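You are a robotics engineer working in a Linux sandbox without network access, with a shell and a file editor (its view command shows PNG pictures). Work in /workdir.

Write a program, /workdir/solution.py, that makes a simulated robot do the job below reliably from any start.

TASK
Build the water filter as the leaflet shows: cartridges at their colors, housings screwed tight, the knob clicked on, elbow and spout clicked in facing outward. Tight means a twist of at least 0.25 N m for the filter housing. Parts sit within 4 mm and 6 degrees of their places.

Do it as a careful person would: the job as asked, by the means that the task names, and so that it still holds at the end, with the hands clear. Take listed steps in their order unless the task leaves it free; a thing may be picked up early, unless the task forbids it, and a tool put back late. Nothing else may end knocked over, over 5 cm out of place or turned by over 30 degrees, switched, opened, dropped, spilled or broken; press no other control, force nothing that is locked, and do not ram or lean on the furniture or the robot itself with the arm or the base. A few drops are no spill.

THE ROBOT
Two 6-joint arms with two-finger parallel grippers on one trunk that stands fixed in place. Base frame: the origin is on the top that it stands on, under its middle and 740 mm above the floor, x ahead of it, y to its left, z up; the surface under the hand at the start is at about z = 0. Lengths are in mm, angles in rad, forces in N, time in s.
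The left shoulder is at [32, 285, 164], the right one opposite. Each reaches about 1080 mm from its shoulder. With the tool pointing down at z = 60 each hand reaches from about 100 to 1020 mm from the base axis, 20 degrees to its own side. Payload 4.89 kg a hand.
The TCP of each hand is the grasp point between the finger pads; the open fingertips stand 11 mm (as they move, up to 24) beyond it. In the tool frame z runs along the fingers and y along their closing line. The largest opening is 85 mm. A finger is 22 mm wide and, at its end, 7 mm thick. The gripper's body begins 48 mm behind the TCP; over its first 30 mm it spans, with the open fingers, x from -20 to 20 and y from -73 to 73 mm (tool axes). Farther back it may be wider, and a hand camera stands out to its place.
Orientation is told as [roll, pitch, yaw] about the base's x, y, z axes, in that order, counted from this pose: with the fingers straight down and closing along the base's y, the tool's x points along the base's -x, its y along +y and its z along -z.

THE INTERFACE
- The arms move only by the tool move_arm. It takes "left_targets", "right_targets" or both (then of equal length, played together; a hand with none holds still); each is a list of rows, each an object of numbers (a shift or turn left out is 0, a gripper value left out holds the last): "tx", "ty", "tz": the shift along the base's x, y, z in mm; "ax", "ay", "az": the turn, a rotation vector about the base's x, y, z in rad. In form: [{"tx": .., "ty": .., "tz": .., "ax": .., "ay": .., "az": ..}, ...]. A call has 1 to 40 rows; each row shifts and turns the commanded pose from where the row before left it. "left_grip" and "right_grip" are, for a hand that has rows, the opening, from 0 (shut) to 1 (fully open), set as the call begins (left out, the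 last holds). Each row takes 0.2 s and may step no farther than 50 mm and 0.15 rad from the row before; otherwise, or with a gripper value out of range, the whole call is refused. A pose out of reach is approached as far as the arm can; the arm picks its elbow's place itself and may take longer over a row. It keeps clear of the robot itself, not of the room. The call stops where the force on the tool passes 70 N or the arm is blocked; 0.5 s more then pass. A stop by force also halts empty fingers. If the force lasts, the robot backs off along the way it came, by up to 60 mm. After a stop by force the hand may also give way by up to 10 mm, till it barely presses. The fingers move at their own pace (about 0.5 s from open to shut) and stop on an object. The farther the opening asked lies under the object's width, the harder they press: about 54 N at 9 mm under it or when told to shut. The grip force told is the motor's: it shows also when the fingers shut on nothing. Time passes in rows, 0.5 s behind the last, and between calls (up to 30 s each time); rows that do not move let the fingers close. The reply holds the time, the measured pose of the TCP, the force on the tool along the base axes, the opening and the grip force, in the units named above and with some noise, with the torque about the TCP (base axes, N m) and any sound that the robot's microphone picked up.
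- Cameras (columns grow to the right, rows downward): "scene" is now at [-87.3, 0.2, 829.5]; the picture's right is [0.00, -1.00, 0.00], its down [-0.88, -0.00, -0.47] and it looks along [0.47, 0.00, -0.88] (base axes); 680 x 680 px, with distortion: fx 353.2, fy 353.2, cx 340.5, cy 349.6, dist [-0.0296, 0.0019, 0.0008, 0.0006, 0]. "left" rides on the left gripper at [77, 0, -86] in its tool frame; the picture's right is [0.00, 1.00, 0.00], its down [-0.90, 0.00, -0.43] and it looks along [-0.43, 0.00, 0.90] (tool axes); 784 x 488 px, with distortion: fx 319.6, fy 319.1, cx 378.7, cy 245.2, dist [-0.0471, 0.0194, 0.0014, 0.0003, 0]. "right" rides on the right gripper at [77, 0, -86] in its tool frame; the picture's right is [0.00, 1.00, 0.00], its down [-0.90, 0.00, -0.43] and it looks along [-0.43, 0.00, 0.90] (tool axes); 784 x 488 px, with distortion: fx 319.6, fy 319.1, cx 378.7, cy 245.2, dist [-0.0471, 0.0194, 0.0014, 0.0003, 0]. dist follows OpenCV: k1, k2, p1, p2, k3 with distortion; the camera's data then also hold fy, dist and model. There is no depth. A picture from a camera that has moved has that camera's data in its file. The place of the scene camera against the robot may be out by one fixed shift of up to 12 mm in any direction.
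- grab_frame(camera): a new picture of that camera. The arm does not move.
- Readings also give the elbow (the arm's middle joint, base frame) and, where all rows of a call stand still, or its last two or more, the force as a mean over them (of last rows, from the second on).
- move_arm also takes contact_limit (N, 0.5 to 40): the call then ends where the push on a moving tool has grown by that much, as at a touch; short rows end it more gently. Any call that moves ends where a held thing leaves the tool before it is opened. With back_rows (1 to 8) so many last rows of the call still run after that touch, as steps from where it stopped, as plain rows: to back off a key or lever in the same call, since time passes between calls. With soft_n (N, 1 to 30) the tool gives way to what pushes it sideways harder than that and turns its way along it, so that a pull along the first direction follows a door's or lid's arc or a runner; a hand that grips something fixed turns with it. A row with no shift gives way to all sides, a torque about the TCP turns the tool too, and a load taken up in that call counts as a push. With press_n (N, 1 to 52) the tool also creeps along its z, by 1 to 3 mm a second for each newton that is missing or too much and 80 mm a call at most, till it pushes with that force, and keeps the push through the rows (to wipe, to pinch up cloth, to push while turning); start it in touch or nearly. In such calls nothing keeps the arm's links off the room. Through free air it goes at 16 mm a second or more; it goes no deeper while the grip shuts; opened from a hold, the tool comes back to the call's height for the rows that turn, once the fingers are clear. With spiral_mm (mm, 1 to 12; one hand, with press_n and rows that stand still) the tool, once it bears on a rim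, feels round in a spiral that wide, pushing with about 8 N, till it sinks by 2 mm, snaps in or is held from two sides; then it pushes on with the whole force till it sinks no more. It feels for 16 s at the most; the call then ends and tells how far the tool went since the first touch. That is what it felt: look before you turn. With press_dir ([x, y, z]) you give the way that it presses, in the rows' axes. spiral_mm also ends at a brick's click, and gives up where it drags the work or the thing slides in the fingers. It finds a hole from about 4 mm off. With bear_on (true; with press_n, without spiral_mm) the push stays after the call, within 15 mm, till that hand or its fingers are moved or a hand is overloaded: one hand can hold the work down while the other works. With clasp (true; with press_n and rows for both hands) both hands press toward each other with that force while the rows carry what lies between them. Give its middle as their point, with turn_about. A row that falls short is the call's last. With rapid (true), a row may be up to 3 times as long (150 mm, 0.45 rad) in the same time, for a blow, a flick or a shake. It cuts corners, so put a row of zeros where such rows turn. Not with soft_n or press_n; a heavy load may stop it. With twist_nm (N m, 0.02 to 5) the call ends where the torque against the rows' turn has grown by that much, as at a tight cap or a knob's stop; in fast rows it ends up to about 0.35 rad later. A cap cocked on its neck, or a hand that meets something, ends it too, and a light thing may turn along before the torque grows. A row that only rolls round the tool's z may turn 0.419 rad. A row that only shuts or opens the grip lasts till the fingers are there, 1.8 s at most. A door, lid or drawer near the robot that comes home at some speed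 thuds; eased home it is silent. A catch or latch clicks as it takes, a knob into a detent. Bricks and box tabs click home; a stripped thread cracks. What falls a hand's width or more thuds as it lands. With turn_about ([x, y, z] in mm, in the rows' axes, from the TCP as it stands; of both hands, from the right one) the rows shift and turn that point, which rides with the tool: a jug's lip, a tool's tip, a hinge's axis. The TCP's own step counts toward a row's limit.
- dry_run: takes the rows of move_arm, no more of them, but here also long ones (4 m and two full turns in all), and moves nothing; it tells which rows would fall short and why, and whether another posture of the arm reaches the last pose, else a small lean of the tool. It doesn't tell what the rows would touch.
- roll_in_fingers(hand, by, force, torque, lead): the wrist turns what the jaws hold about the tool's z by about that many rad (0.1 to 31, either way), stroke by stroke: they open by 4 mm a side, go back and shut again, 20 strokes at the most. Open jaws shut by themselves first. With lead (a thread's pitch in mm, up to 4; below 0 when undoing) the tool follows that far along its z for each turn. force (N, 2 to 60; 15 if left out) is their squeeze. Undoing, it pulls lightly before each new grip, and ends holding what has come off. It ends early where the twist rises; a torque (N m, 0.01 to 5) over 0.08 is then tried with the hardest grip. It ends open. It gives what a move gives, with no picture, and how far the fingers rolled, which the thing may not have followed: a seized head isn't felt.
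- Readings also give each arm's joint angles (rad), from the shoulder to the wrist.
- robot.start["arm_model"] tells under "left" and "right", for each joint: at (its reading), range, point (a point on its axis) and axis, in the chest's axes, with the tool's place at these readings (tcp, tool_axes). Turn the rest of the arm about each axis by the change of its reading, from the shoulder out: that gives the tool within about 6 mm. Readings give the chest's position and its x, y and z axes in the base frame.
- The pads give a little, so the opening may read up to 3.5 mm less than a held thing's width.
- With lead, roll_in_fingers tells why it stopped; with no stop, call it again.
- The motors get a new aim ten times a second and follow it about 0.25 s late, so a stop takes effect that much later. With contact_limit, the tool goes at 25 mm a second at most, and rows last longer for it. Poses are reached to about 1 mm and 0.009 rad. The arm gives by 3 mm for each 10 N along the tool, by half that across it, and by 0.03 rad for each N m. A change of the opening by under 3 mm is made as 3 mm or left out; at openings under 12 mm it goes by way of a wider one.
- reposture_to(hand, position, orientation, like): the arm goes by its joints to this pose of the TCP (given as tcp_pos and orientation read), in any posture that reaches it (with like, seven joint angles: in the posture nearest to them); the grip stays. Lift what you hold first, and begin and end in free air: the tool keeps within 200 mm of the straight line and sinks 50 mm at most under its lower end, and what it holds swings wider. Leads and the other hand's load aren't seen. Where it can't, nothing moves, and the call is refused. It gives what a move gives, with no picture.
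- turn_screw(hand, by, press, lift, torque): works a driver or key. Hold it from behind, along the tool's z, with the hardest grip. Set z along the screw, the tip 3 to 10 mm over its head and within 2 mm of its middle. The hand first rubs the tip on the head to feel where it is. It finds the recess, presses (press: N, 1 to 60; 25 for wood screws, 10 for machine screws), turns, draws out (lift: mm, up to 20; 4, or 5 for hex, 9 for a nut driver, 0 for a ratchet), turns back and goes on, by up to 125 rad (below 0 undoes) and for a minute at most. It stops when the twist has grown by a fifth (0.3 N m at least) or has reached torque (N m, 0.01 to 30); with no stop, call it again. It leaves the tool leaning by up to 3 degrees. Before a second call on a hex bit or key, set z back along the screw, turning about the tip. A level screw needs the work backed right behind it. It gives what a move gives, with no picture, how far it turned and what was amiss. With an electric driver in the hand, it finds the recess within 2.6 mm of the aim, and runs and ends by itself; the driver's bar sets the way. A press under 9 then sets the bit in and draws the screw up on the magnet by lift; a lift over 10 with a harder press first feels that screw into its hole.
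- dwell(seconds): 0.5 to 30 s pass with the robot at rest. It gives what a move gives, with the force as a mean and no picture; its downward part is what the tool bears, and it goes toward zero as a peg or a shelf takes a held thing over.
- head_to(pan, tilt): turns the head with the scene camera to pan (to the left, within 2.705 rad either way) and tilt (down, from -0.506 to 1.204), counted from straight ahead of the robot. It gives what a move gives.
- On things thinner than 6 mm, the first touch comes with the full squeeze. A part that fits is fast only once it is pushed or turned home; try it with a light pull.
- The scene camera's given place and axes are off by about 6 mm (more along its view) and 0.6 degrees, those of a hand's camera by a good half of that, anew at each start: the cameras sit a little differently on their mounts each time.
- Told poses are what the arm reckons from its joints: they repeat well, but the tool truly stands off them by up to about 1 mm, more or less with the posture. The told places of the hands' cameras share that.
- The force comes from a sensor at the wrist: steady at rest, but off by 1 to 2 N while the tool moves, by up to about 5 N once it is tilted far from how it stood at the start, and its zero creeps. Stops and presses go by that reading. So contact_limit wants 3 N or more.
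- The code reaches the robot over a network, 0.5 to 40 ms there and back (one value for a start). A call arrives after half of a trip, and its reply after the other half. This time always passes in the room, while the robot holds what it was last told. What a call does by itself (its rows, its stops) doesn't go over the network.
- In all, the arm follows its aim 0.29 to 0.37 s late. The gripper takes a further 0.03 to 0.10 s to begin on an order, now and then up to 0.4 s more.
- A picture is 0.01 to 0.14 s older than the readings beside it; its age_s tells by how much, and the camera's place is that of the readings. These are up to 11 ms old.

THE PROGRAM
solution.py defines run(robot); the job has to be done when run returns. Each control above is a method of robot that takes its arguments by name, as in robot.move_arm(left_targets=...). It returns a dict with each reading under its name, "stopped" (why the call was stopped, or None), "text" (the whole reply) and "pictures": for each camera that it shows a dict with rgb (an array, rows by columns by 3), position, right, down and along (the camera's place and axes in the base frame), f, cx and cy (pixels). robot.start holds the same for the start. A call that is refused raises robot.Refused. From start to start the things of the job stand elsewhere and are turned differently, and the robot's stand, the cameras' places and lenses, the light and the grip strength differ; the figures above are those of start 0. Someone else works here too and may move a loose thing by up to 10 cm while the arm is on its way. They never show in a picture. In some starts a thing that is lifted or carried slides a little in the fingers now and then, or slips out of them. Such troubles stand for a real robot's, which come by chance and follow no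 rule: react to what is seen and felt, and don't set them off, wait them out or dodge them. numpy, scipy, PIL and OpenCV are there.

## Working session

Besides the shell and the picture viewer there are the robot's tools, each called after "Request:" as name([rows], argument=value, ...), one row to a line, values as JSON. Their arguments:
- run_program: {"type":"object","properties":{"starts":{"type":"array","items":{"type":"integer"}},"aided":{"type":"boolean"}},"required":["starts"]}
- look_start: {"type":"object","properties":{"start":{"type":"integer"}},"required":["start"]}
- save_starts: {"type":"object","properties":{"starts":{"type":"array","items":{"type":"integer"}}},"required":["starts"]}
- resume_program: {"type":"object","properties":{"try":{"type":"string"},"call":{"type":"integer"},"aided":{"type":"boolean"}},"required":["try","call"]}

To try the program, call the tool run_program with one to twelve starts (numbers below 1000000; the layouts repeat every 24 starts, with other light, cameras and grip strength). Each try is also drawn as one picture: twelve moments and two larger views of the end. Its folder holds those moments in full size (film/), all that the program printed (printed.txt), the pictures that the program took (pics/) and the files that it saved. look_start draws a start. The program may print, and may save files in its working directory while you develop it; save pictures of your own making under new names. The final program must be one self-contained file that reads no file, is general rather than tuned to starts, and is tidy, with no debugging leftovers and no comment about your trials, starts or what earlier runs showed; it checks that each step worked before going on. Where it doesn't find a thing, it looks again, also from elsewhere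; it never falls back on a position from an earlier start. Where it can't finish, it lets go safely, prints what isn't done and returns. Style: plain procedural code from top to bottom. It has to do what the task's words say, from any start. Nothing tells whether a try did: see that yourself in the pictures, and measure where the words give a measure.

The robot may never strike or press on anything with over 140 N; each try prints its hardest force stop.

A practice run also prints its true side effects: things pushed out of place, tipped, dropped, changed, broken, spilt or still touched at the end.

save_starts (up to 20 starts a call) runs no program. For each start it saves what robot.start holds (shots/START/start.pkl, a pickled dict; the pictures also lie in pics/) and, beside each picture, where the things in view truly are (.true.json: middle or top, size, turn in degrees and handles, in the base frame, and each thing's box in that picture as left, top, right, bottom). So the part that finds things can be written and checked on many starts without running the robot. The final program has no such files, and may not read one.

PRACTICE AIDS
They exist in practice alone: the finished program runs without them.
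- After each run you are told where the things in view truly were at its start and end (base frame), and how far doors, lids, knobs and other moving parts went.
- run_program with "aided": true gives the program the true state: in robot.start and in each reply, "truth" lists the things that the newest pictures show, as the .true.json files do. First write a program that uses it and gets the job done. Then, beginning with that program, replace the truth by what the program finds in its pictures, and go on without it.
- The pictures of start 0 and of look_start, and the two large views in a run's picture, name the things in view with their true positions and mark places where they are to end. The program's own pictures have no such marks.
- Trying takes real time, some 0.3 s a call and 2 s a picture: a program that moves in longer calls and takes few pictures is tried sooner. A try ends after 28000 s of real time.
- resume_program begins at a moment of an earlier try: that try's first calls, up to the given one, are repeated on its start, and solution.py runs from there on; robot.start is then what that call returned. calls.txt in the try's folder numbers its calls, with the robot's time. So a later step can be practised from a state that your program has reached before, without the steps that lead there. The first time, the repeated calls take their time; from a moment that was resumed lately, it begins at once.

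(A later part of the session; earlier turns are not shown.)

```bash
cd /workdir; ls -la src dev; wc -l src/*
```

```text
dev:
total 180
drwxr-xr-x  2 agent agent 4096 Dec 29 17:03 .
drwxr-xr-x 10 agent agent 4096 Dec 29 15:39 ..
-rw-r--r--  1 agent agent 1495 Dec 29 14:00 basefit.pkl
-rw-r--r--  1 agent agent 1288 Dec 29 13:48 cam.py
-rw-r--r--  1 agent agent  517 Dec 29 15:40 dat.py
-rw-r--r--  1 agent agent 5921 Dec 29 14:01 fit0.py
-rw-r--r--  1 agent agent  208 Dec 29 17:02 load.py
-rw-r--r--  1 agent agent   49 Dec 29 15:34 mk.sh
-rw-r--r--  1 agent agent  828 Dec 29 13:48 mont.py
-rw-r--r--  1 agent agent 2160 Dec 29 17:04 p1.py
-rw-r--r--  1 agent agent  969 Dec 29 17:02 p2.py
-rw-r--r--  1 agent agent  579 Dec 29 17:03 p3.py
-rw-r--r--  1 agent agent  677 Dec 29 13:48 t1.py
-rw-r--r--  1 agent agent  777 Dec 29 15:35 t10.py
-rw-r--r--  1 agent agent 1419 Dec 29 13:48 t2.py
-rw-r--r--  1 agent agent  715 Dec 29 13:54 t3.py
-rw-r--r--  1 agent agent 1663 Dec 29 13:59 t4.py
-rw-r--r--  1 agent agent 1177 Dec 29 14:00 t5.py
-rw-r--r--  1 agent agent 3643 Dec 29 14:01 t6.py
-rw-r--r--  1 agent agent  657 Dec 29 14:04 t7.py
-rw-r--r--  1 agent agent  405 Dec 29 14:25 t8.py
-rw-r--r--  1 agent agent 1724 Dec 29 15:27 t9.py
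-rw-r--r--  1 agent agent  523 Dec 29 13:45 tab.py
-rw-r--r--  1 agent agent  911 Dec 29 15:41 v1.py
-rw-r--r--  1 agent agent  891 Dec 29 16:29 v10.py
-rw-r--r--  1 agent agent 1246 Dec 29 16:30 v11.py
-rw-r--r--  1 agent agent 1176 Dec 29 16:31 v12.py
-rw-r--r--  1 agent agent 1150 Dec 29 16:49 v13.py
-rw-r--r--  1 agent agent 1316 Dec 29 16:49 v14.py
-rw-r--r--  1 agent agent  458 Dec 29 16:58 v15.py
-rw-r--r--  1 agent agent 1575 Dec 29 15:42 v2.py
-rw-r--r--  1 agent agent 1467 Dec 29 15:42 v3.py
-rw-r--r--  1 agent agent 2281 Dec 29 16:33 v4.py
-rw-r--r--  1 agent agent 1196 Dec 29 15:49 v5.py
-rw-r--r--  1 agent agent  778 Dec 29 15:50 v6.py
-rw-r--r--  1 agent agent 1354 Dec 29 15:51 v7.py
-rw-r--r--  1 agent agent  594 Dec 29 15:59 v8.py
-rw-r--r--  1 agent agent  787 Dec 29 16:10 v9.py
-rw-r--r--  1 agent agent 2266 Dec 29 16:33 vlib.py
-rw-r--r--  1 agent agent 1329 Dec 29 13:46 x1.py
-rw-r--r--  1 agent agent 1560 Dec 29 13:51 x2.py
-rw-r--r--  1 agent agent 1331 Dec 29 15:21 x3.py
-rw-r--r--  1 agent agent 2771 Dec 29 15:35 x4.py
-rw-r--r--  1 agent agent 3749 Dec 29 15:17 xlib.py

src:
total 88
drwxr-xr-x  2 agent agent  4096 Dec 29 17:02 .
drwxr-xr-x 10 agent agent  4096 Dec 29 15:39 ..
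-rw-r--r--  1 agent agent  2903 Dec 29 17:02 10_geometry.py
-rw-r--r--  1 agent agent  8499 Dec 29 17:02 20_shapes.py
-rw-r--r--  1 agent agent  5856 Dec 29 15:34 30_arm.py
-rw-r--r--  1 agent agent 10154 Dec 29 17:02 40_paths.py
-rw-r--r--  1 agent agent  7880 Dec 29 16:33 50_edges.py
-rw-r--r--  1 agent agent 13134 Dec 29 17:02 55_search.py
-rw-r--r--  1 agent agent  8986 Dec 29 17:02 60_looking.py
-rw-r--r--  1 agent agent  7814 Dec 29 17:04 70_grasps.py
   96 src/10_geometry.py
  172 src/20_shapes.py
  103 src/30_arm.py
  226 src/40_paths.py
  136 src/50_edges.py
  224 src/55_search.py
  175 src/60_looking.py
  138 src/70_grasps.py
 1270 total
```

```bash
cd /workdir; cat src/10_geometry.py src/20_shapes.py src/30_arm.py
```

```text
"""Builds the water filter in the leaflet's order: elbow, seal rings, cartridges, housings, knob, spout.

Lengths are in mm and angles in rad. A pose is a 4 x 4 matrix. A part's frame has its origin at the
middle of its foot, z up its axis and x along its nozzle or hook. All that is known about the robot
and the things on the table is kept in one dict, called job.
"""
import itertools

import cv2
import numpy as np
from scipy.sparse.csgraph import dijkstra
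from scipy.spatial.transform import Rotation


# ---------------------------------------------------------------- poses

def pose(position=(0, 0, 0), turn=(0, 0, 0)):
    """The pose with this position and rotation vector, or the poses for rows of them."""
    position, turn = np.broadcast_arrays(position, turn)
    frame = np.tile(np.eye(4), position.shape[:-1] + (1, 1))
    frame[..., :3, :3] = Rotation.from_rotvec(np.array(turn, float)).as_matrix()
    frame[..., :3, 3] = position
    return frame


def spin(angle):
    return pose(turn=np.multiply.outer(angle, (0, 0, 1)))


def pitch(angle):
    return pose(turn=np.multiply.outer(angle, (0, 1, 0)))


def shifted(frame, shift):
    moved = frame.copy()
    moved[..., :3, 3] += shift
    return moved


def raised(frame, height):
    return shifted(frame, (0, 0, height))


def backed(tool, distance):
    """A tool pose drawn back along its fingers."""
    return shifted(tool, -distance * tool[..., :3, 2])


def levelled(frame, height):
    """The upright pose with a frame's place and heading, at a height."""
    return pose((*frame[:2, 3], height), (0, 0, heading(frame[:3, 0])))


def inverse(frame):
    return np.linalg.inv(frame)


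def carried(frame, points):
    """Points given in a frame (or in each of several frames), in that frame's parent."""
    return np.asarray(points, float) @ np.swapaxes(frame[..., :3, :3], -1, -2) + frame[..., None, :3, 3]


def turn_between(first, second):
    return Rotation.from_matrix(second[:3, :3] @ first[:3, :3].T).as_rotvec()


def length(vectors):
    return np.sqrt(np.sum(np.square(vectors), axis=-1))


def unit(vectors):
    return vectors / np.maximum(length(vectors), 1e-9)[..., None]


def heading(vector):
    return np.arctan2(vector[1], vector[0])


def wrapped(angle):
    return (angle + np.pi) % (2 * np.pi) - np.pi


def circle(count):
    return np.arange(count) * 2 * np.pi / count


def line(first, second, step=5.0, turn=0.05):
    """Poses on the straight way from one pose to another, without the first."""
    shift, rotation = second[:3, 3] - first[:3, 3], turn_between(first, second)
    count = int(max(1, np.ceil(length(shift) / step), np.ceil(length(rotation) / turn)))
    share = np.arange(1, count + 1)[:, None] / count
    frames = np.tile(first, (count, 1, 1))
    frames[:, :3, :3] = Rotation.from_rotvec(share * rotation).as_matrix() @ first[:3, :3]
    return shifted(frames, share * shift)


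# ---------------------------------------------------------------- the shapes of the things

def turned(colour, profile, at=(0, 0, 0), axis=(0, 0, 1), bore=0.0, rims=True):
    """A round solid, from its (height, radius) profile along an axis."""
    heights, radii = np.array(profile, float).T
    at, axis = np.array(at, float), unit(np.array(axis, float))
    ends, spread = at + heights[[0, -1], None] * axis, radii.max() * np.sqrt(1.0001 - axis ** 2)
    return dict(colour=colour, heights=heights, radii=radii, at=at, axis=axis, bore=bore, rims=rims,
                low=ends.min(axis=0) - spread, high=ends.max(axis=0) + spread)


def block(colour, low, high):
    return dict(colour=colour, low=np.array(low, float), high=np.array(high, float))


def tube(colour, points, radius):
    return [turned(colour, [(0, radius), (length(b - a), radius)], a, b - a, rims=False)
            for a, b in zip(points, points[1:])]


def cartridge(colour):
    return [turned(colour, [(0.2, 17.9), (89.8, 17.9)], bore=8.2),
            turned("grey", [(2, 18.5), (8, 18.5)]), turned("grey", [(82, 18.5), (88, 18.5)])]


# Places on the base, whose x runs from the inlet to the outlet.
DECK, SOCKET_TOP, STEM_TOP, BOSS_TOP, PEG_TOP = 30.0, 45.0, 40.5, 49.0, 65.0
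INLET, OUTLET, STEM = (-162.0, 0.0), (152.0, 24.0), (152.0, -26.0)
BOSSES = [(-100.0, 0.0), (-10.0, 0.0), (80.0, 0.0)]
CARTRIDGES = ["white cartridge", "black cartridge", "green cartridge"]
FACING = {"elbow": np.pi, "spout": 0.0}
PIN = 14.0
# Where the spout's foot stands in its holder.
HOLES = [(-28.5, 0.0, 8.0), (28.5, 0.0, 8.0)]
HOOK = np.array([(0, 0, 88)] + [(33 - 33 * np.cos(a), 0, 124 + 33 * np.sin(a)) for a in np.linspace(0, np.pi, 7)]
                + [(66, 0, 114)])

SHAPES = {
    "base": [block("white", (-184.4, -51.4, 1), (184.4, 51.4, 28.6)),
             turned("white", [(DECK, 4), (STEM_TOP, 4)], STEM + (0,))]
            + [turned("grey", [(DECK, 20.7), (46, 20.7), (BOSS_TOP, 18.5)], at + (0,)) for at in BOSSES]
            + [turned("grey", [(48, 6.5), (62.5, 6.5), (PEG_TOP, 4.5)], at + (0,)) for at in BOSSES]
            + [turned("grey", [(DECK, 12), (SOCKET_TOP, 12)], at + (0,)) for at in (INLET, OUTLET)],
    "elbow": [turned("blue", [(0, 3.5), (1.2, 4.7), (PIN + 0.5, 4.7)]),
              turned("blue", [(PIN, 11), (42.5, 11), (45, 8.5)]),
              turned("white", [(9.5, 7.1), (20.6, 7.1)], (0, 0, 33), (1, 0, 0)),
              turned("white", [(20.2, 5.3), (28.8, 4.8)], (0, 0, 33), (1, 0, 0))],
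    "ring": [turned("red", [(1.2, 27), (3.8, 27)], bore=21.9)],
    "white cartridge": cartridge("white"),
    "black cartridge": cartridge("black"),
    "green cartridge": cartridge("green"),
    "housing": [turned("blue", [(0, 27.8), (16, 27.8)], bore=22.6),
                turned("clear", [(16, 25.8), (94, 25.8)], rims=False),
                turned("blue", [(94, 26.6), (112.3, 26.6), (113.8, 25.1)])],
    "knob": [turned("black", [(0, 13), (20, 13), (21.5, 11.5)])],
    "spout": [turned("metal", [(0, 4.7), (PIN + 0.5, 4.7)]),
              turned("metal", [(PIN, 14), (18, 14)]),
              turned("metal", [(17.5, 9), (86, 9), (89, 4.5)])] + tube("metal", HOOK, 4.2),
    "holder": [block("wood", (-55, -26, 0), (55, 26, 22))],
    "rest": [block("wood", (-110, -11, 0), (110, 11, 12))],
    "leaflet": [block("paper", (-210, 0, 0), (210, 1, 297))],
    "prop": [block("paper", (-210, 0, 0), (210, 195, 4)), block("paper", (-150, 100, 0), (150, 195, 170))],
}


def lying(height, slope=0.0, roll=0.0):
    """The pose of a part on its side, its top toward +x and lower than its foot by the slope."""
    return pose((0, 0, height)) @ pitch(np.pi / 2 + slope) @ spin(roll)


def on_its_top(height):
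    return pose((0, 0, height), (np.pi, 0, 0))


# The ways in which each thing can rest, up to its place and heading on the table.
RESTING = {
    "leaflet": [pose((0, 0, 4.7), (-0.524, 0, 0))],
    "base": [pose()],
    "holder": [pose()],
    "rest": [pose()],
    "housing": [lying(27.9, 0.011), pose(), on_its_top(113.8)],
    "white cartridge": [pose(), lying(18.6)],
    "black cartridge": [pose(), lying(18.6)],
    "green cartridge": [pose(), lying(18.6)],
    "ring": [pose((0, 0, 12)), pose()],
    "spout": [lying(14.7, 0.085, 1.645), lying(14.7, 0.085, -1.645)],
    "elbow": [lying(11, 0, 1.37), lying(11, 0, -1.37), on_its_top(45)],
    "knob": [pose(), lying(13)],
}


def bounds(solids):
    return np.min([solid["low"] for solid in solids], axis=0), np.max([solid["high"] for solid in solids], axis=0)


def middle_of(solids):
    return np.mean(bounds(solids), axis=0)


def moved(solids, frame):
    """Round solids given in a frame, in that frame's parent."""
    return [turned(solid["colour"], np.stack([solid["heights"], solid["radii"]], 1), carried(frame, solid["at"])[0],
                   frame[:3, :3] @ solid["axis"], solid["bore"], solid["rims"]) for solid in solids]


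def distance_to(solids, points, hollow=False):
    """How far points, given in a thing's frame, lie outside its solids (below 0: inside)."""
    nearest = np.full(points.shape[:-1], np.inf)
    for solid in solids:
        if "axis" not in solid:
            beyond = np.maximum(solid["low"] - points, points - solid["high"])
        else:
            offset = points - solid["at"]
            height = offset @ solid["axis"]
            radius = np.sqrt(np.maximum(np.sum(offset * offset, axis=-1) - height ** 2, 0))
            across = radius - np.interp(height, solid["heights"], solid["radii"])
            if hollow and solid["bore"]:
                across = np.maximum(across, solid["bore"] - radius)
            beyond = np.stack([across, np.maximum(solid["heights"][0] - height, height - solid["heights"][-1])], -1)
        nearest = np.minimum(nearest, length(np.maximum(beyond, 0)) + np.minimum(beyond.max(axis=-1), 0))
    return nearest


def square_to(axis):
    """Two directions square to an axis and to each other."""
    first = unit(np.cross(axis, (0, 1, 0) if abs(axis[1]) < 0.9 else (1, 0, 0)))
    return first, np.cross(axis, first)


def corners_of(solid):
    """Points whose hull is the solid."""
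    if "axis" not in solid:
        return np.array(list(itertools.product(*zip(solid["low"], solid["high"]))))
    around = np.c_[np.cos(circle(14)), np.sin(circle(14))] @ square_to(solid["axis"])
    return np.vstack([solid["at"] + height * solid["axis"] + radius * around
                      for height, radius in zip(solid["heights"], solid["radii"])])


def spread(low, high, step):
    """The middles of equal pieces, about a step long, between two values."""
    count = max(1, round((high - low) / step))
    return low + (high - low) * (np.arange(count) + 0.5) / count


def skin(solids, step):
    """Points all over the outside of solids, about a step apart, with their normals and colours."""
    points, normals, colours = [], [], []
    for solid in solids:
        patches = []
        if "axis" not in solid:
            for axis, (side, sign) in itertools.product(range(3), (("low", -1), ("high", 1))):
                ticks = [spread(low, high, step) for low, high in zip(solid["low"], solid["high"])]
                ticks[axis] = solid[side][axis]
                patches.append((np.stack(np.meshgrid(*ticks), -1).reshape(-1, 3), sign * np.eye(3)[axis]))
        else:
            heights, radii = solid["heights"], solid["radii"]
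            hoops = [(height, np.interp(height, heights, radii), 0) for height in spread(heights[0], heights[-1], step)]
            for end, sign in (0, -1), (-1, 1):
                hoops += [(heights[end], radius, sign) for radius in spread(solid["bore"], radii[end], step)]
            first, second = square_to(solid["axis"])
            for height, radius, sign in hoops:
                angles = circle(max(4, round(2 * np.pi * radius / step)))[:, None] + height
                outward = np.cos(angles) * first + np.sin(angles) * second
                patches.append((solid["at"] + height * solid["axis"] + radius * outward,
                                sign * solid["axis"] if sign else outward))
        for patch, normal in patches:
            points.append(patch)
            normals.append(np.broadcast_to(normal, patch.shape))
            colours += [solid["colour"]] * len(patch)
    points, normals = np.vstack(points), np.vstack(normals)
    outside = distance_to(solids, points + 1.5 * normals, hollow=True) > 0
    return points[outside], normals[outside], np.array(colours)[outside]


# ---------------------------------------------------------------- the arms

SIDE = {"left": 1.0, "right": -1.0}
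OTHER = {"left": "right", "right": "left"}
DOWN = np.diag([-1.0, 1.0, -1.0, 1.0])
UP = np.array([0.0, 0.0, 1.0])
# The left arm's measures; the right arm is its mirror image.
SHOULDER = np.array([60.0, 420.0, 164.0])
UPPER_ARM, FOREARM, WRIST_ASIDE, WRIST_AHEAD, HAND_LENGTH = 425.0, 392.0, 134.0, 100.0, 242.0
JOINT_LOW = np.array([-1.6, -1.3, 0.35, -1.05, 0.3, -3.0])
JOINT_HIGH = np.array([1.6, 1.6, 2.73, 4.6, 2.6, 3.0])
# About how far the hand goes for a radian of each joint.
JOINT_LEVERS = np.array([600.0, 600.0, 450.0, 300.0, 280.0, 100.0])
# Out of the other arm's way and out of the scene camera's view of the table.
PARKED = np.array([1.0, -0.25, 1.0, 2.3, 2.4, 0.0])
FULL_OPENING = 85.0


def joints_for(hand, tools):
    """The six joint angles for tool poses, elbow up; nan where a pose is out of reach."""
    mirror = np.array([1, SIDE[hand], 1])
    tool_x, tool_z = tools[..., :3, 0] * mirror, tools[..., :3, 2] * mirror
    wrist = tools[..., :3, 3] * mirror - SHOULDER - HAND_LENGTH * tool_z
    with np.errstate(invalid="ignore", divide="ignore"):
        bearing = np.arctan2(wrist[..., 1], wrist[..., 0]) + np.arcsin(WRIST_ASIDE / length(wrist[..., :2]))
        ahead = np.stack([np.cos(bearing), np.sin(bearing), 0 * bearing], -1)
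        aside = np.cross(UP, ahead)
        link = np.cross(tool_z, aside)
        bend = np.arctan2(length(link), -np.sum(tool_z * aside, -1))
        link = unit(link)
        end = wrist - WRIST_AHEAD * link
        out, up = np.sum(end * ahead, -1), end[..., 2]
        elbow = np.arccos((out ** 2 + up ** 2 - UPPER_ARM ** 2 - FOREARM ** 2) / (2 * UPPER_ARM * FOREARM))
        lift = np.arctan2(out, up) - np.arctan2(FOREARM * np.sin(elbow), UPPER_ARM + FOREARM * np.cos(elbow))
        nod = lift + elbow + np.arctan2(link[..., 2], np.sum(link * ahead, -1))
        roll = np.arctan2(np.sum(np.cross(tool_z, link) * tool_x, -1), -np.sum(link * tool_x, -1))
        joints = np.stack([-bearing, lift, elbow, nod, bend, roll], -1)
        joints[~np.all((joints > JOINT_LOW) & (joints < JOINT_HIGH), -1)] = np.nan
    return joints


def spheres_along(rods):
    """Spheres (x, y, z, radius) strung along rods (one end, other end, radius, count)."""
    strings = [np.linspace(a, b, count, axis=-2) for a, b, _, count in rods]
    return np.concatenate([np.insert(string, 3, rod[2], axis=-1) for string, rod in zip(strings, rods)], axis=-2)


def spheres_in(frames, spheres):
    centres = carried(frames, spheres[:, :3])
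    return np.concatenate([centres, np.broadcast_to(spheres[:, 3:], centres.shape[:-1] + (1,))], axis=-1)


def arm_at(hand, joints):
    """For rows of joint angles: the tool poses, and spheres that fill the arm's links, by name."""
    swing, lift, elbow, nod, bend, roll = np.atleast_2d(joints).T[..., None]
    ahead = np.hstack([np.cos(swing), -np.sin(swing), 0 * swing])
    aside = np.cross(UP, ahead)
    knee = SHOULDER + UPPER_ARM * (np.sin(lift) * ahead + np.cos(lift) * UP)
    end = knee + FOREARM * (np.sin(lift + elbow) * ahead + np.cos(lift + elbow) * UP)
    link = np.cos(lift + elbow - nod) * ahead - np.sin(lift + elbow - nod) * UP
    wrist = end - WRIST_ASIDE * aside + WRIST_AHEAD * link
    tool_z = -np.cos(bend) * aside - np.sin(bend) * np.cross(link, aside)
    tool_x = -np.cos(roll) * link + np.sin(roll) * np.cross(tool_z, link)
    mirror = np.array([1, SIDE[hand], 1])
    tools = np.tile(np.eye(4), (len(swing), 1, 1))
    tools[:, :3, 0], tools[:, :3, 2] = tool_x * mirror, tool_z * mirror
    tools[:, :3, 1] = np.cross(tools[:, :3, 2], tools[:, :3, 0])
    tools[:, :3, 3] = (wrist + HAND_LENGTH * tool_z) * mirror
    rods = dict(mount=[(SHOULDER - 140 * UP + 0 * aside, SHOULDER + 20 * UP + 0 * aside, 82, 5),
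                       (SHOULDER - 60 * aside, SHOULDER - 160 * aside, 84, 5)],
                shoulder=[(SHOULDER - 80 * aside, SHOULDER - 185 * aside, 82, 5)],
                upper=[(SHOULDER - 138 * aside, knee - 138 * aside, 62, 8)],
                forearm=[(knee - 150 * aside, knee, 66, 4), (knee, end, 46, 9)],
                wrist=[(end + 20 * aside, end - 100 * aside, 44, 4),
                       (wrist - (WRIST_AHEAD + 20) * link, wrist - 20 * tool_z, 44, 4)])
    return tools, {name: spheres_along(rods[name]) * np.append(mirror, 1) for name in rods}


def fingertip(opening):
    """How far the fingertips stand beyond the TCP; the fingers swing on links."""
    return np.sqrt(57.5 ** 2 - (opening / 2 - 5.6) ** 2) - 32.8


def finger_spheres(opening):
    """Spheres that fill both fingers, in the tool frame."""
    half, tip = opening / 2, fingertip(opening)
    rods = [((x, half + 3.75, tip - 3.3), (x, half + 3.75, tip - 34), 3.75, 6) for x in (-7.7, 0, 7.7)]
    for x in (-1, 1):
        rods += [((5 * x, half + 7, tip - 12), (5 * x, half + 7, tip - 36), 6.5, 4),
                 ((5 * x, half + 13, tip - 40), (5 * x, half + 23, tip - 52), 10, 2),
                 ((10 * x, half + 9, tip - 46), (10 * x, 16, -72), 10, 5)]
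    finger = spheres_along(rods + [((0, half + 23, tip - 56), (0, 49 + opening / 7, -62 - opening / 3.5), 15, 3)])
    return np.vstack([finger, finger * (1, -1, 1, 1)])


# The gripper's body with its camera, in the tool frame, and the mast of the scene camera.
PALM = spheres_along([((0, -9, -68), (0, 9, -68), 21, 2), ((0, -28, -88), (0, 28, -88), 22, 3),
                      ((0, 0, -125), (0, 0, -290), 42, 6), ((-38, 0, -96), (-38, 0, -108), 24, 2),
                      ((82, -6, -100), (82, 6, -100), 28, 2), ((45, 0, -122), (60, 0, -118), 18, 2)])
MAST = spheres_along([((0, 0, 30), (0, 0, 80), 45, 2), ((-40, 0, 110), (40, 0, 110), 28, 4),
                      ((0, 0, 100), (-87, 0, 830), 14, 25), ((-87, 0, 790), (-87, 0, 850), 50, 2)])
```

```bash
cd /workdir; cat src/40_paths.py src/70_grasps.py
```

```text
# ---------------------------------------------------------------- keeping clear

FAR = 40.0
NO_LOAD = np.zeros((0, 4))


def new_thing(kind, frame=np.eye(4), solids=None):
    return dict(kind=kind, pose=frame, solids=solids or SHAPES[kind], leans=False)


def besides(things, thing):
    return [other for other in things if other is not thing]


def gaps_to(things, spheres, far=FAR):
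    """How far each sphere stays from the things, up to far."""
    flat = spheres.reshape(-1, 4)
    gaps = np.full(len(flat), far)
    for thing in things:
        low, high = bounds(thing["solids"])
        middle = carried(thing["pose"], (low + high) / 2)[0]
        half = np.abs(thing["pose"][:3, :3]) @ (high - low) / 2 + far
        near = np.flatnonzero(flat[:, 2] - flat[:, 3] < middle[2] + half[2])
        near = near[np.all(np.abs(flat[near, :2] - middle[:2]) < half[:2] + flat[near, 3:], axis=1)]
        if len(near):
            distance = distance_to(thing["solids"], carried(inverse(thing["pose"]), flat[near, :3]), hollow=True)
            gaps[near] = np.minimum(gaps[near], distance - flat[near, 3])
    return gaps.reshape(spheres.shape[:-1])


def gap_between(first, second):
    """The least gap between two sets of spheres, for each row of them."""
    a, b = first[..., :3], second[..., :3]
    square = np.sum(a * a, -1)[..., None] + np.sum(b * b, -1)[..., None, :] - 2 * a @ np.swapaxes(b, -1, -2)
    return (np.sqrt(np.maximum(square, 0)) - first[..., 3:] - second[..., None, :, 3]).min(axis=(-1, -2))


def arm_spheres(hand, joints):
    """Spheres that fill a whole arm with its open hand."""
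    tools, links = arm_at(hand, joints)
    in_hand = spheres_in(tools, np.vstack([PALM, finger_spheres(FULL_OPENING)[::5]]))
    return np.concatenate(list(links.values()) + [in_hand], axis=1)[0]


def room(job, hand, joints, opening, load=NO_LOAD, skip=(), at_table=False, other_joints=PARKED):
    """For rows of joint angles: how much room is left round the arm, its hand and its load.

    The things in skip do not count, nor with at_table the table under the fingers and the load.
    Gaps that cannot be large (to the robot itself, under its shoulder) count fourfold.
    """
    rooms = np.full(len(joints), -FAR)
    reached = np.flatnonzero(~np.isnan(joints).any(axis=1))
    things = [thing for thing in job["things"] if not any(thing is other for other in skip)]
    other_arm = arm_spheres(OTHER[hand], other_joints)
    for rows in np.array_split(reached, len(reached) // 300 + 1) if len(reached) else []:
        tools, links = arm_at(hand, joints[rows])
        fingers = spheres_in(tools, np.vstack([finger_spheres(opening), load]))
        palm = spheres_in(tools, PALM)
        arm = np.concatenate([links["upper"][:, 1:], links["forearm"], links["wrist"]], axis=1)
        end = np.concatenate([links["wrist"], palm, fingers[:, ::5]], axis=1)
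        own = np.minimum.reduce([gap_between(end, np.concatenate([links["mount"], links["upper"]], axis=1)),
                                 gap_between(np.concatenate([arm, palm], axis=1), MAST),
                                 gap_between(np.concatenate([links["forearm"], end], axis=1), other_arm)])
        over_shoulder = length(links["wrist"][:, -1, :2] - (SHOULDER * (1, SIDE[hand], 1))[:2]) - WRIST_ASIDE
        gaps = [4 * (own - job["self margin"]), 4 * (gaps_to(things, links["shoulder"]).min(axis=1) - 3),
                over_shoulder - 10]
        for spheres, slack, low in (fingers, 0, at_table), (palm, 3, False), (arm, 8, False):
            over_table = spheres[..., 2] - spheres[..., 3] + (FAR if low else 0)
            gaps.append(np.minimum(gaps_to(things + job["walls"], spheres), over_table).min(axis=1) - slack)
        rooms[rows] = np.min(gaps, axis=0)
    return rooms


def joint_distance(first, second):
    return length((first - second) * JOINT_LEVERS)


def joint_line(first, second):
    return np.linspace(first, second, int(joint_distance(first, second) / 14) + 2)


def find_way(job, hand, goal, wanted):
    """Joint angles that lead from where the arm is to the goal with the wanted room, or None.

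    The shortest route through a net of raised and random postures is tried, until one is clear.
    """
    opening, load = job["opening"][hand], load_of(job, hand)
    ends = np.array([joints_now(job, hand), goal])
    other_joints = joints_now(job, OTHER[hand])
    end_rooms = room(job, hand, ends, opening, load, other_joints=other_joints)

    def clear(joints):
        needed = np.min(end_rooms - 1 + 0.1 * joint_distance(joints[:, None], ends), axis=1)
        return room(job, hand, joints, opening, load, other_joints=other_joints) >= np.minimum(needed, wanted)

    random = np.random.default_rng(0)
    postures = np.vstack([ends, ends.mean(axis=0)])
    tools = arm_at(hand, postures)[0]
    nodes = np.vstack([joints_for(hand, raised(tools, height)) for height in (30, 70, 120, 180, 260)] + [PARKED])
    nodes = nodes[~np.isnan(nodes).any(axis=1)]
    seeds = np.vstack([postures, nodes])
    nodes = np.vstack([nodes, np.clip(random.choice(seeds, 120) + random.normal(0, 0.3, (120, 6)), JOINT_LOW, JOINT_HIGH)])
    nodes = np.vstack([ends, nodes[clear(nodes)]])
    costs = joint_distance(nodes[:, None], nodes) ** 1.1 + 250
    checked = set()
    for _ in range(120):
        before = dijkstra(costs, indices=0, return_predecessors=True)[1]
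        if before[1] < 0:
            break
        route = [1]
        while route[0]:
            route.insert(0, before[route[0]])
        for a, b in zip(route, route[1:]):
            if (a, b) not in checked and not clear(joint_line(nodes[a], nodes[b])).all():
                costs[a, b] = costs[b, a] = 0
                break
            checked.add((a, b))
        else:
            return nodes[route]
    return None


def load_of(job, hand):
    """Small spheres all over what a hand holds, in its tool frame."""
    held = job["held"][hand]
    return NO_LOAD if held is None else load_spheres(held["kind"], held["in hand"])


def load_spheres(kind, in_hand):
    return np.insert(carried(in_hand, skin(SHAPES[kind], 16)[0]), 3, 1.0, axis=1)


# ---------------------------------------------------------------- moving

def tool_now(job, hand):
    reading = job["reading"]
    return pose(reading[hand + "_tcp_pos"], Rotation.from_euler("xyz", reading[hand + "_orientation"]).as_rotvec()) @ DOWN


def joints_now(job, hand):
    return np.delete(job["reading"][hand + "_joint angles"], 2)


def apart(first, second):
    """How far two tool poses lie apart; a turn counts as it shows 80 mm from its axis."""
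    return max(length(first[:3, 3] - second[:3, 3]), 80 * length(turn_between(first, second)))


def move(job, hand, goals, step=45.0, turn=0.14, opening=None, **options):
    """Goes straight through the goals, with the options of move_arm. Tells why it was stopped, if it was.

    The rows count from the pose last commanded, which is kept track of as the hand's aim.
    """
    rows, last = [], job["aim"][hand]
    for goal in goals:
        for frame in line(last, goal, step, turn):
            row = np.r_[frame[:3, 3] - last[:3, 3], turn_between(last, frame)]
            rows.append(dict(zip(("tx", "ty", "tz", "ax", "ay", "az"), row.tolist())))
            last = frame
    if opening is not None:
        options[hand + "_grip"], job["opening"][hand] = opening / FULL_OPENING, opening
    for first in range(0, len(rows), 40):
        job["reading"] = job["robot"].move_arm(**{hand + "_targets": rows[first:first + 40]}, **options)
        if job["reading"]["stopped"]:
            break
    stopped, now = job["reading"]["stopped"], tool_now(job, hand)
    job["aim"][hand] = now if stopped or apart(now, last) > 1.5 else last
    return stopped


def grip(job, hand, opening):
    """Sets the fingers and tells the opening that they come to."""
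    move(job, hand, [job["aim"][hand]], opening=opening)
    job["opening"][hand] = job["reading"][hand + "_gripper_width"]
    return job["opening"][hand]


def go_straight(job, hand, goal, within=1.5, step=25.0):
    """Goes straight to a pose in free air and comes to rest there."""
    for _ in range(4):
        stopped = move(job, hand, [goal, goal], step)
        miss = apart(tool_now(job, hand), goal)
        if stopped or miss > 20:
            raise RuntimeError("the %s arm was stopped on a straight way" % hand)
        if miss < within:
            break
        job["aim"][hand] = tool_now(job, hand)


def travel(job, hand, goal):
    """Takes a hand to a pose by a clear way, after parking the other one."""
    if hand != job["working hand"]:
        park(job, job["working hand"])
        job["working hand"] = hand
    follow_way(job, hand, goal)


def park(job, hand):
    if joint_distance(joints_now(job, hand), PARKED) > 20:
        follow_way(job, hand, arm_at(hand, PARKED)[0][0])


def follow_way(job, hand, goal):
    joints = joints_for(hand, goal)
    if np.isnan(joints).any():
        raise RuntimeError("a pose is out of the %s arm's reach" % hand)
    for _ in range(3):
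        ways = (find_way(job, hand, joints, wanted) for wanted in (28, 14, 5))
        way = next((way for way in ways if way is not None), None)
        if way is None:
            raise RuntimeError("the %s arm finds no clear way" % hand)
        goals = []
        for first, second in zip(way, way[1:]):
            tools = arm_at(hand, joint_line(first, second))[0]
            effort = np.cumsum([0] + [max(length(b[:3, 3] - a[:3, 3]) / 42, length(turn_between(a, b)) / 0.13) + 1e-6
                                      for a, b in zip(tools, tools[1:])])
            shares = np.interp(np.linspace(0, effort[-1], int(effort[-1]) + 2), effort, np.linspace(0, 1, len(effort)))
            goals += list(arm_at(hand, first + np.r_[shares[1:], 1][:, None] * (second - first))[0])
        if move(job, hand, goals[:-2] + [goal, goal]):
            raise RuntimeError("the %s arm was stopped on its way" % hand)
        if apart(tool_now(job, hand), goal) < 12:
            return
        job["self margin"] += 4
    raise RuntimeError("the %s arm does not get to its goal" % hand)


# ---------------------------------------------------------------- choosing how to take a part and where to put it

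def new_hold(point, width, opening, shut, leans=(0,), turns=None):
    """A way to hold a part: the point of it between the pads, its width there, the openings before and while it is held,
    and the angles by which the tool may lean from its axis and stand round it (None: any)."""
    return dict(point=point, width=width, opening=opening, shut=shut, leans=leans, turns=turns)


LEANS = (0, 0.35, 0.6, 0.8, 1.0, 1.2, 1.4, 1.57, 1.8, 2.05, 2.35)
GRIPS = {"elbow": new_hold((8.8, 0, 33), 40, 58, 30, LEANS[2:], (np.pi / 2, -np.pi / 2)),
         "ring": new_hold((0, 0, 2.5), 7.3, 20, 0, (0, 0.17, -0.17, 0.27, -0.27, 0.37, -0.37)),
         "housing": new_hold((0, 0, 102), 53.6, 72, 42, LEANS),
         "knob": new_hold((0, 0, 16.5), 26.8, 44, 16, LEANS),
         "spout": new_hold((0, 0, 55), 16.8, 34, 6, LEANS[3:])}
GRIPS.update({kind: new_hold((0, 0, 76), 36.4, 54, 27, LEANS) for kind in CARTRIDGES})
# The holds from above on parts that stand on the base.
TOP_GRIPS = {"elbow": new_hold((0, 0, 33), 22, 40, 12, turns=(0,)),
             "housing": new_hold((0, 0, 104), 53.6, 70, 46),
             "spout": new_hold((-3, 0, 106), 8, 28, 0, turns=(0,))}
# The heights over the table at which a part's foot first meets the base or what is on it, and at which it is let go.
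SEATS = {"elbow": (SOCKET_TOP, 35.5), "ring": (PEG_TOP, 60.8), "housing": (140, 44.5),
         "knob": (STEM_TOP, 32.5), "spout": (SOCKET_TOP, 35.5)}
SEATS.update({kind: (PEG_TOP, 50) for kind in CARTRIDGES})
RING_WALL = 24.4
HOVER, STAND_OFF, LIFT = 8.0, 90.0, 35.0
LEAST_ROOM, GOOD_ROOM = 2.0, 7.0


def grasps(job, thing, hold):
    """The tool poses that take a thing by a hold, and how awkward each is."""
    frame, tip = thing["pose"], fingertip(hold["width"])
    turns = circle(16) - heading(frame[:3, 0]) if hold["turns"] is None else hold["turns"]
    if abs(frame[2, 2]) < 0.7:
        turns = [heading(frame[2, :3])]
    # A ring overhangs its rest, and is pinched where it lies on it.
    for rest in job["things"]:
        if (thing["kind"], rest["kind"]) == ("ring", "rest") and frame[2, 3] > 9 and not thing["leans"]:
            turns = heading(rest["pose"][:3, 1]) - heading(frame[:3, 0]) + circle(2)
    turn, lean, flip = np.array(list(itertools.product(turns, hold["leans"], circle(2)))).T
    centred = frame @ pose(hold["point"]) @ spin(turn)
    if thing["kind"] == "ring":
        # Its wall is pinched by the very tips; by their lower end if the tool leans.
        leaning = centred @ pose((0, RING_WALL, 0)) @ pitch(lean) @ pose(np.outer(np.sign(lean), (-7.5, 0, 0)))
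        return backed(leaning @ DOWN @ spin(flip), tip - 1.5), 40 * np.abs(lean)
    tools = backed(centred @ pitch(lean) @ DOWN @ spin(flip), tip - 13)

    # A thin part is held with the pads' lower corner right under it, just over the table.
    corners = carried(tools, [(-11, 0, tip), (11, 0, tip)])
    corner = corners[np.arange(len(tools)), np.argmin(corners[..., 2], axis=1)]
    too_low = (corner[:, 2] < 1.5) & (lean > 0)
    tools = shifted(tools, too_low[:, None] * (centred[:, :3, 3] * (1, 1, 0) + 1.5 * UP - corner))
    costs = 6 * (1 + tools[:, 2, 2]) + 2.5 * ((flip == 0) & (lean > 0.5))
    return tools[tools[:, 2, 2] < -0.33], costs[tools[:, 2, 2] < -0.33]


def room_along(job, hand, stations, opening, load=NO_LOAD, skip=()):
    """The least room on short ways. Each station holds one tool pose for each way."""
    joints = joints_for(hand, np.stack(stations, axis=1))
    smooth = np.all(np.abs(np.diff(joints, axis=1)) < 1.2, axis=(1, 2))
    rooms = np.full(len(joints), -FAR)
    rooms[smooth] = room(job, hand, joints[smooth].reshape(-1, 6), opening, load, skip, True).reshape(-1, len(stations)).min(axis=1)
    return rooms


def room_to_take(job, hand, thing, tools, hold):
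    """The room for coming to tool poses along the fingers, and for lifting from there."""
    if thing["kind"] == "ring":
        tools = backed(tools, 16)
    stations = [backed(tools, distance) for distance in (STAND_OFF, 55, 25, 0)] + [raised(tools, LIFT)]
    return room_along(job, hand, stations, hold["opening"])


def merit_of(rooms, costs):
    return np.where(rooms < LEAST_ROOM, -np.inf, np.minimum(rooms, GOOD_ROOM) + 0.05 * rooms - costs)


def seats_at(job, kind, site):
    """Where a part may be let go at a site on the base: its poses, their costs, and from how high it is lowered."""
    first_touch, height = SEATS[kind]
    turns = wrapped(circle(24))
    costs = np.zeros(len(turns))
    if kind in FACING:
        turns, costs = turns + FACING[kind], 0.8 * np.abs(turns)
    return dict(poses=job["base"]["pose"] @ pose(site + (height,)) @ spin(turns), costs=costs, rise=first_touch + HOVER - height)


def plan_place(job, hand, kind, in_hand, places):
    """The merit of the best of the places for a part that lies so in the hand, and its pose there."""
    tools, opening = places["poses"] @ inverse(in_hand), GRIPS[kind]["opening"]
    load = load_spheres(kind, in_hand)
    # Only what stands out from a part's axis could meet its neighbours; a ring is let go close beside the peg.
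    outer = load[length(carried(inverse(in_hand), load[:, :3])[:, :2]) > 30]
    skip = [job["base"]] if kind == "ring" else []
    rooms = room_along(job, hand, [tools], opening, outer, skip)
    fit = (rooms >= LEAST_ROOM) & (tools[:, 2, 2] < 0.1)
    leaving = [backed(tools[fit], distance) for distance in (30, 60, STAND_OFF)]
    coming = [raised(tools[fit], places["rise"] + height) for height in (0, LIFT)]
    rooms[~fit] = -FAR
    rooms[fit] = np.minimum.reduce([rooms[fit], room_along(job, hand, [tools[fit]] + leaving, opening, skip=skip),
                                    room_along(job, hand, coming, opening, load, skip) + 4])
    merits = merit_of(rooms, places["costs"] + 6 * (1 + tools[:, 2, 2]))
    return merits.max(), places["poses"][np.argmax(merits)]


def plan_pick(job, things, places):
    """The hand, the one of the things and the tool pose that bring it best to one of the places; or None."""
    options = []
    for hand, thing in itertools.product(SIDE, things):
        hold = GRIPS[thing["kind"]]
        tools, costs = grasps(job, thing, hold)
        merits = merit_of(room_to_take(job, hand, thing, tools, hold), costs - SIDE[hand] * thing["pose"][1, 3] / 400)
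        options += [(merit, hand, thing, tool) for merit, tool in zip(merits, tools) if merit > -np.inf]
    best, plan, weighed = -np.inf, None, {}
    for merit, hand, thing, tool in sorted(options, key=lambda option: -option[0]):
        if merit + GOOD_ROOM + 1 < best:
            break
        in_hand = inverse(tool) @ thing["pose"]
        alike = hand, *in_hand[:3, 2].round(1), *in_hand[:3, 3].round(-1), *in_hand[:3, 0].round(1) * (thing["kind"] in FACING)
        if alike not in weighed:
            weighed[alike] = plan_place(job, hand, thing["kind"], in_hand, places)[0]
        if merit + weighed[alike] > best:
            best, plan = merit + weighed[alike], (hand, thing, tool)
    return plan


def free_places(job, kind, ways):
    """Poses in which a part could rest on clear spots of the table."""
    spots = table_grid((200, -440), (560, 441), 20).reshape(-1, 3)
    clearance = gaps_to(job["things"], np.insert(spots + 15 * UP, 3, 0, axis=1), far=130.0)
    merits, poses = clearance - 0.08 * length(spots - (380, 0, 0)), []
    for _ in range(3):
        spot = spots[np.argmax(merits)]
        merits[length(spots - spot) < 150] = -np.inf
        for way in ways:
            poses += list(pose(spot) @ spin(circle(8)) @ shifted(way, carried(way, middle_of(SHAPES[kind]))[0] * (-1, -1, 0)))
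    return dict(poses=np.array(poses), costs=np.zeros(len(poses)), rise=20.0)
```

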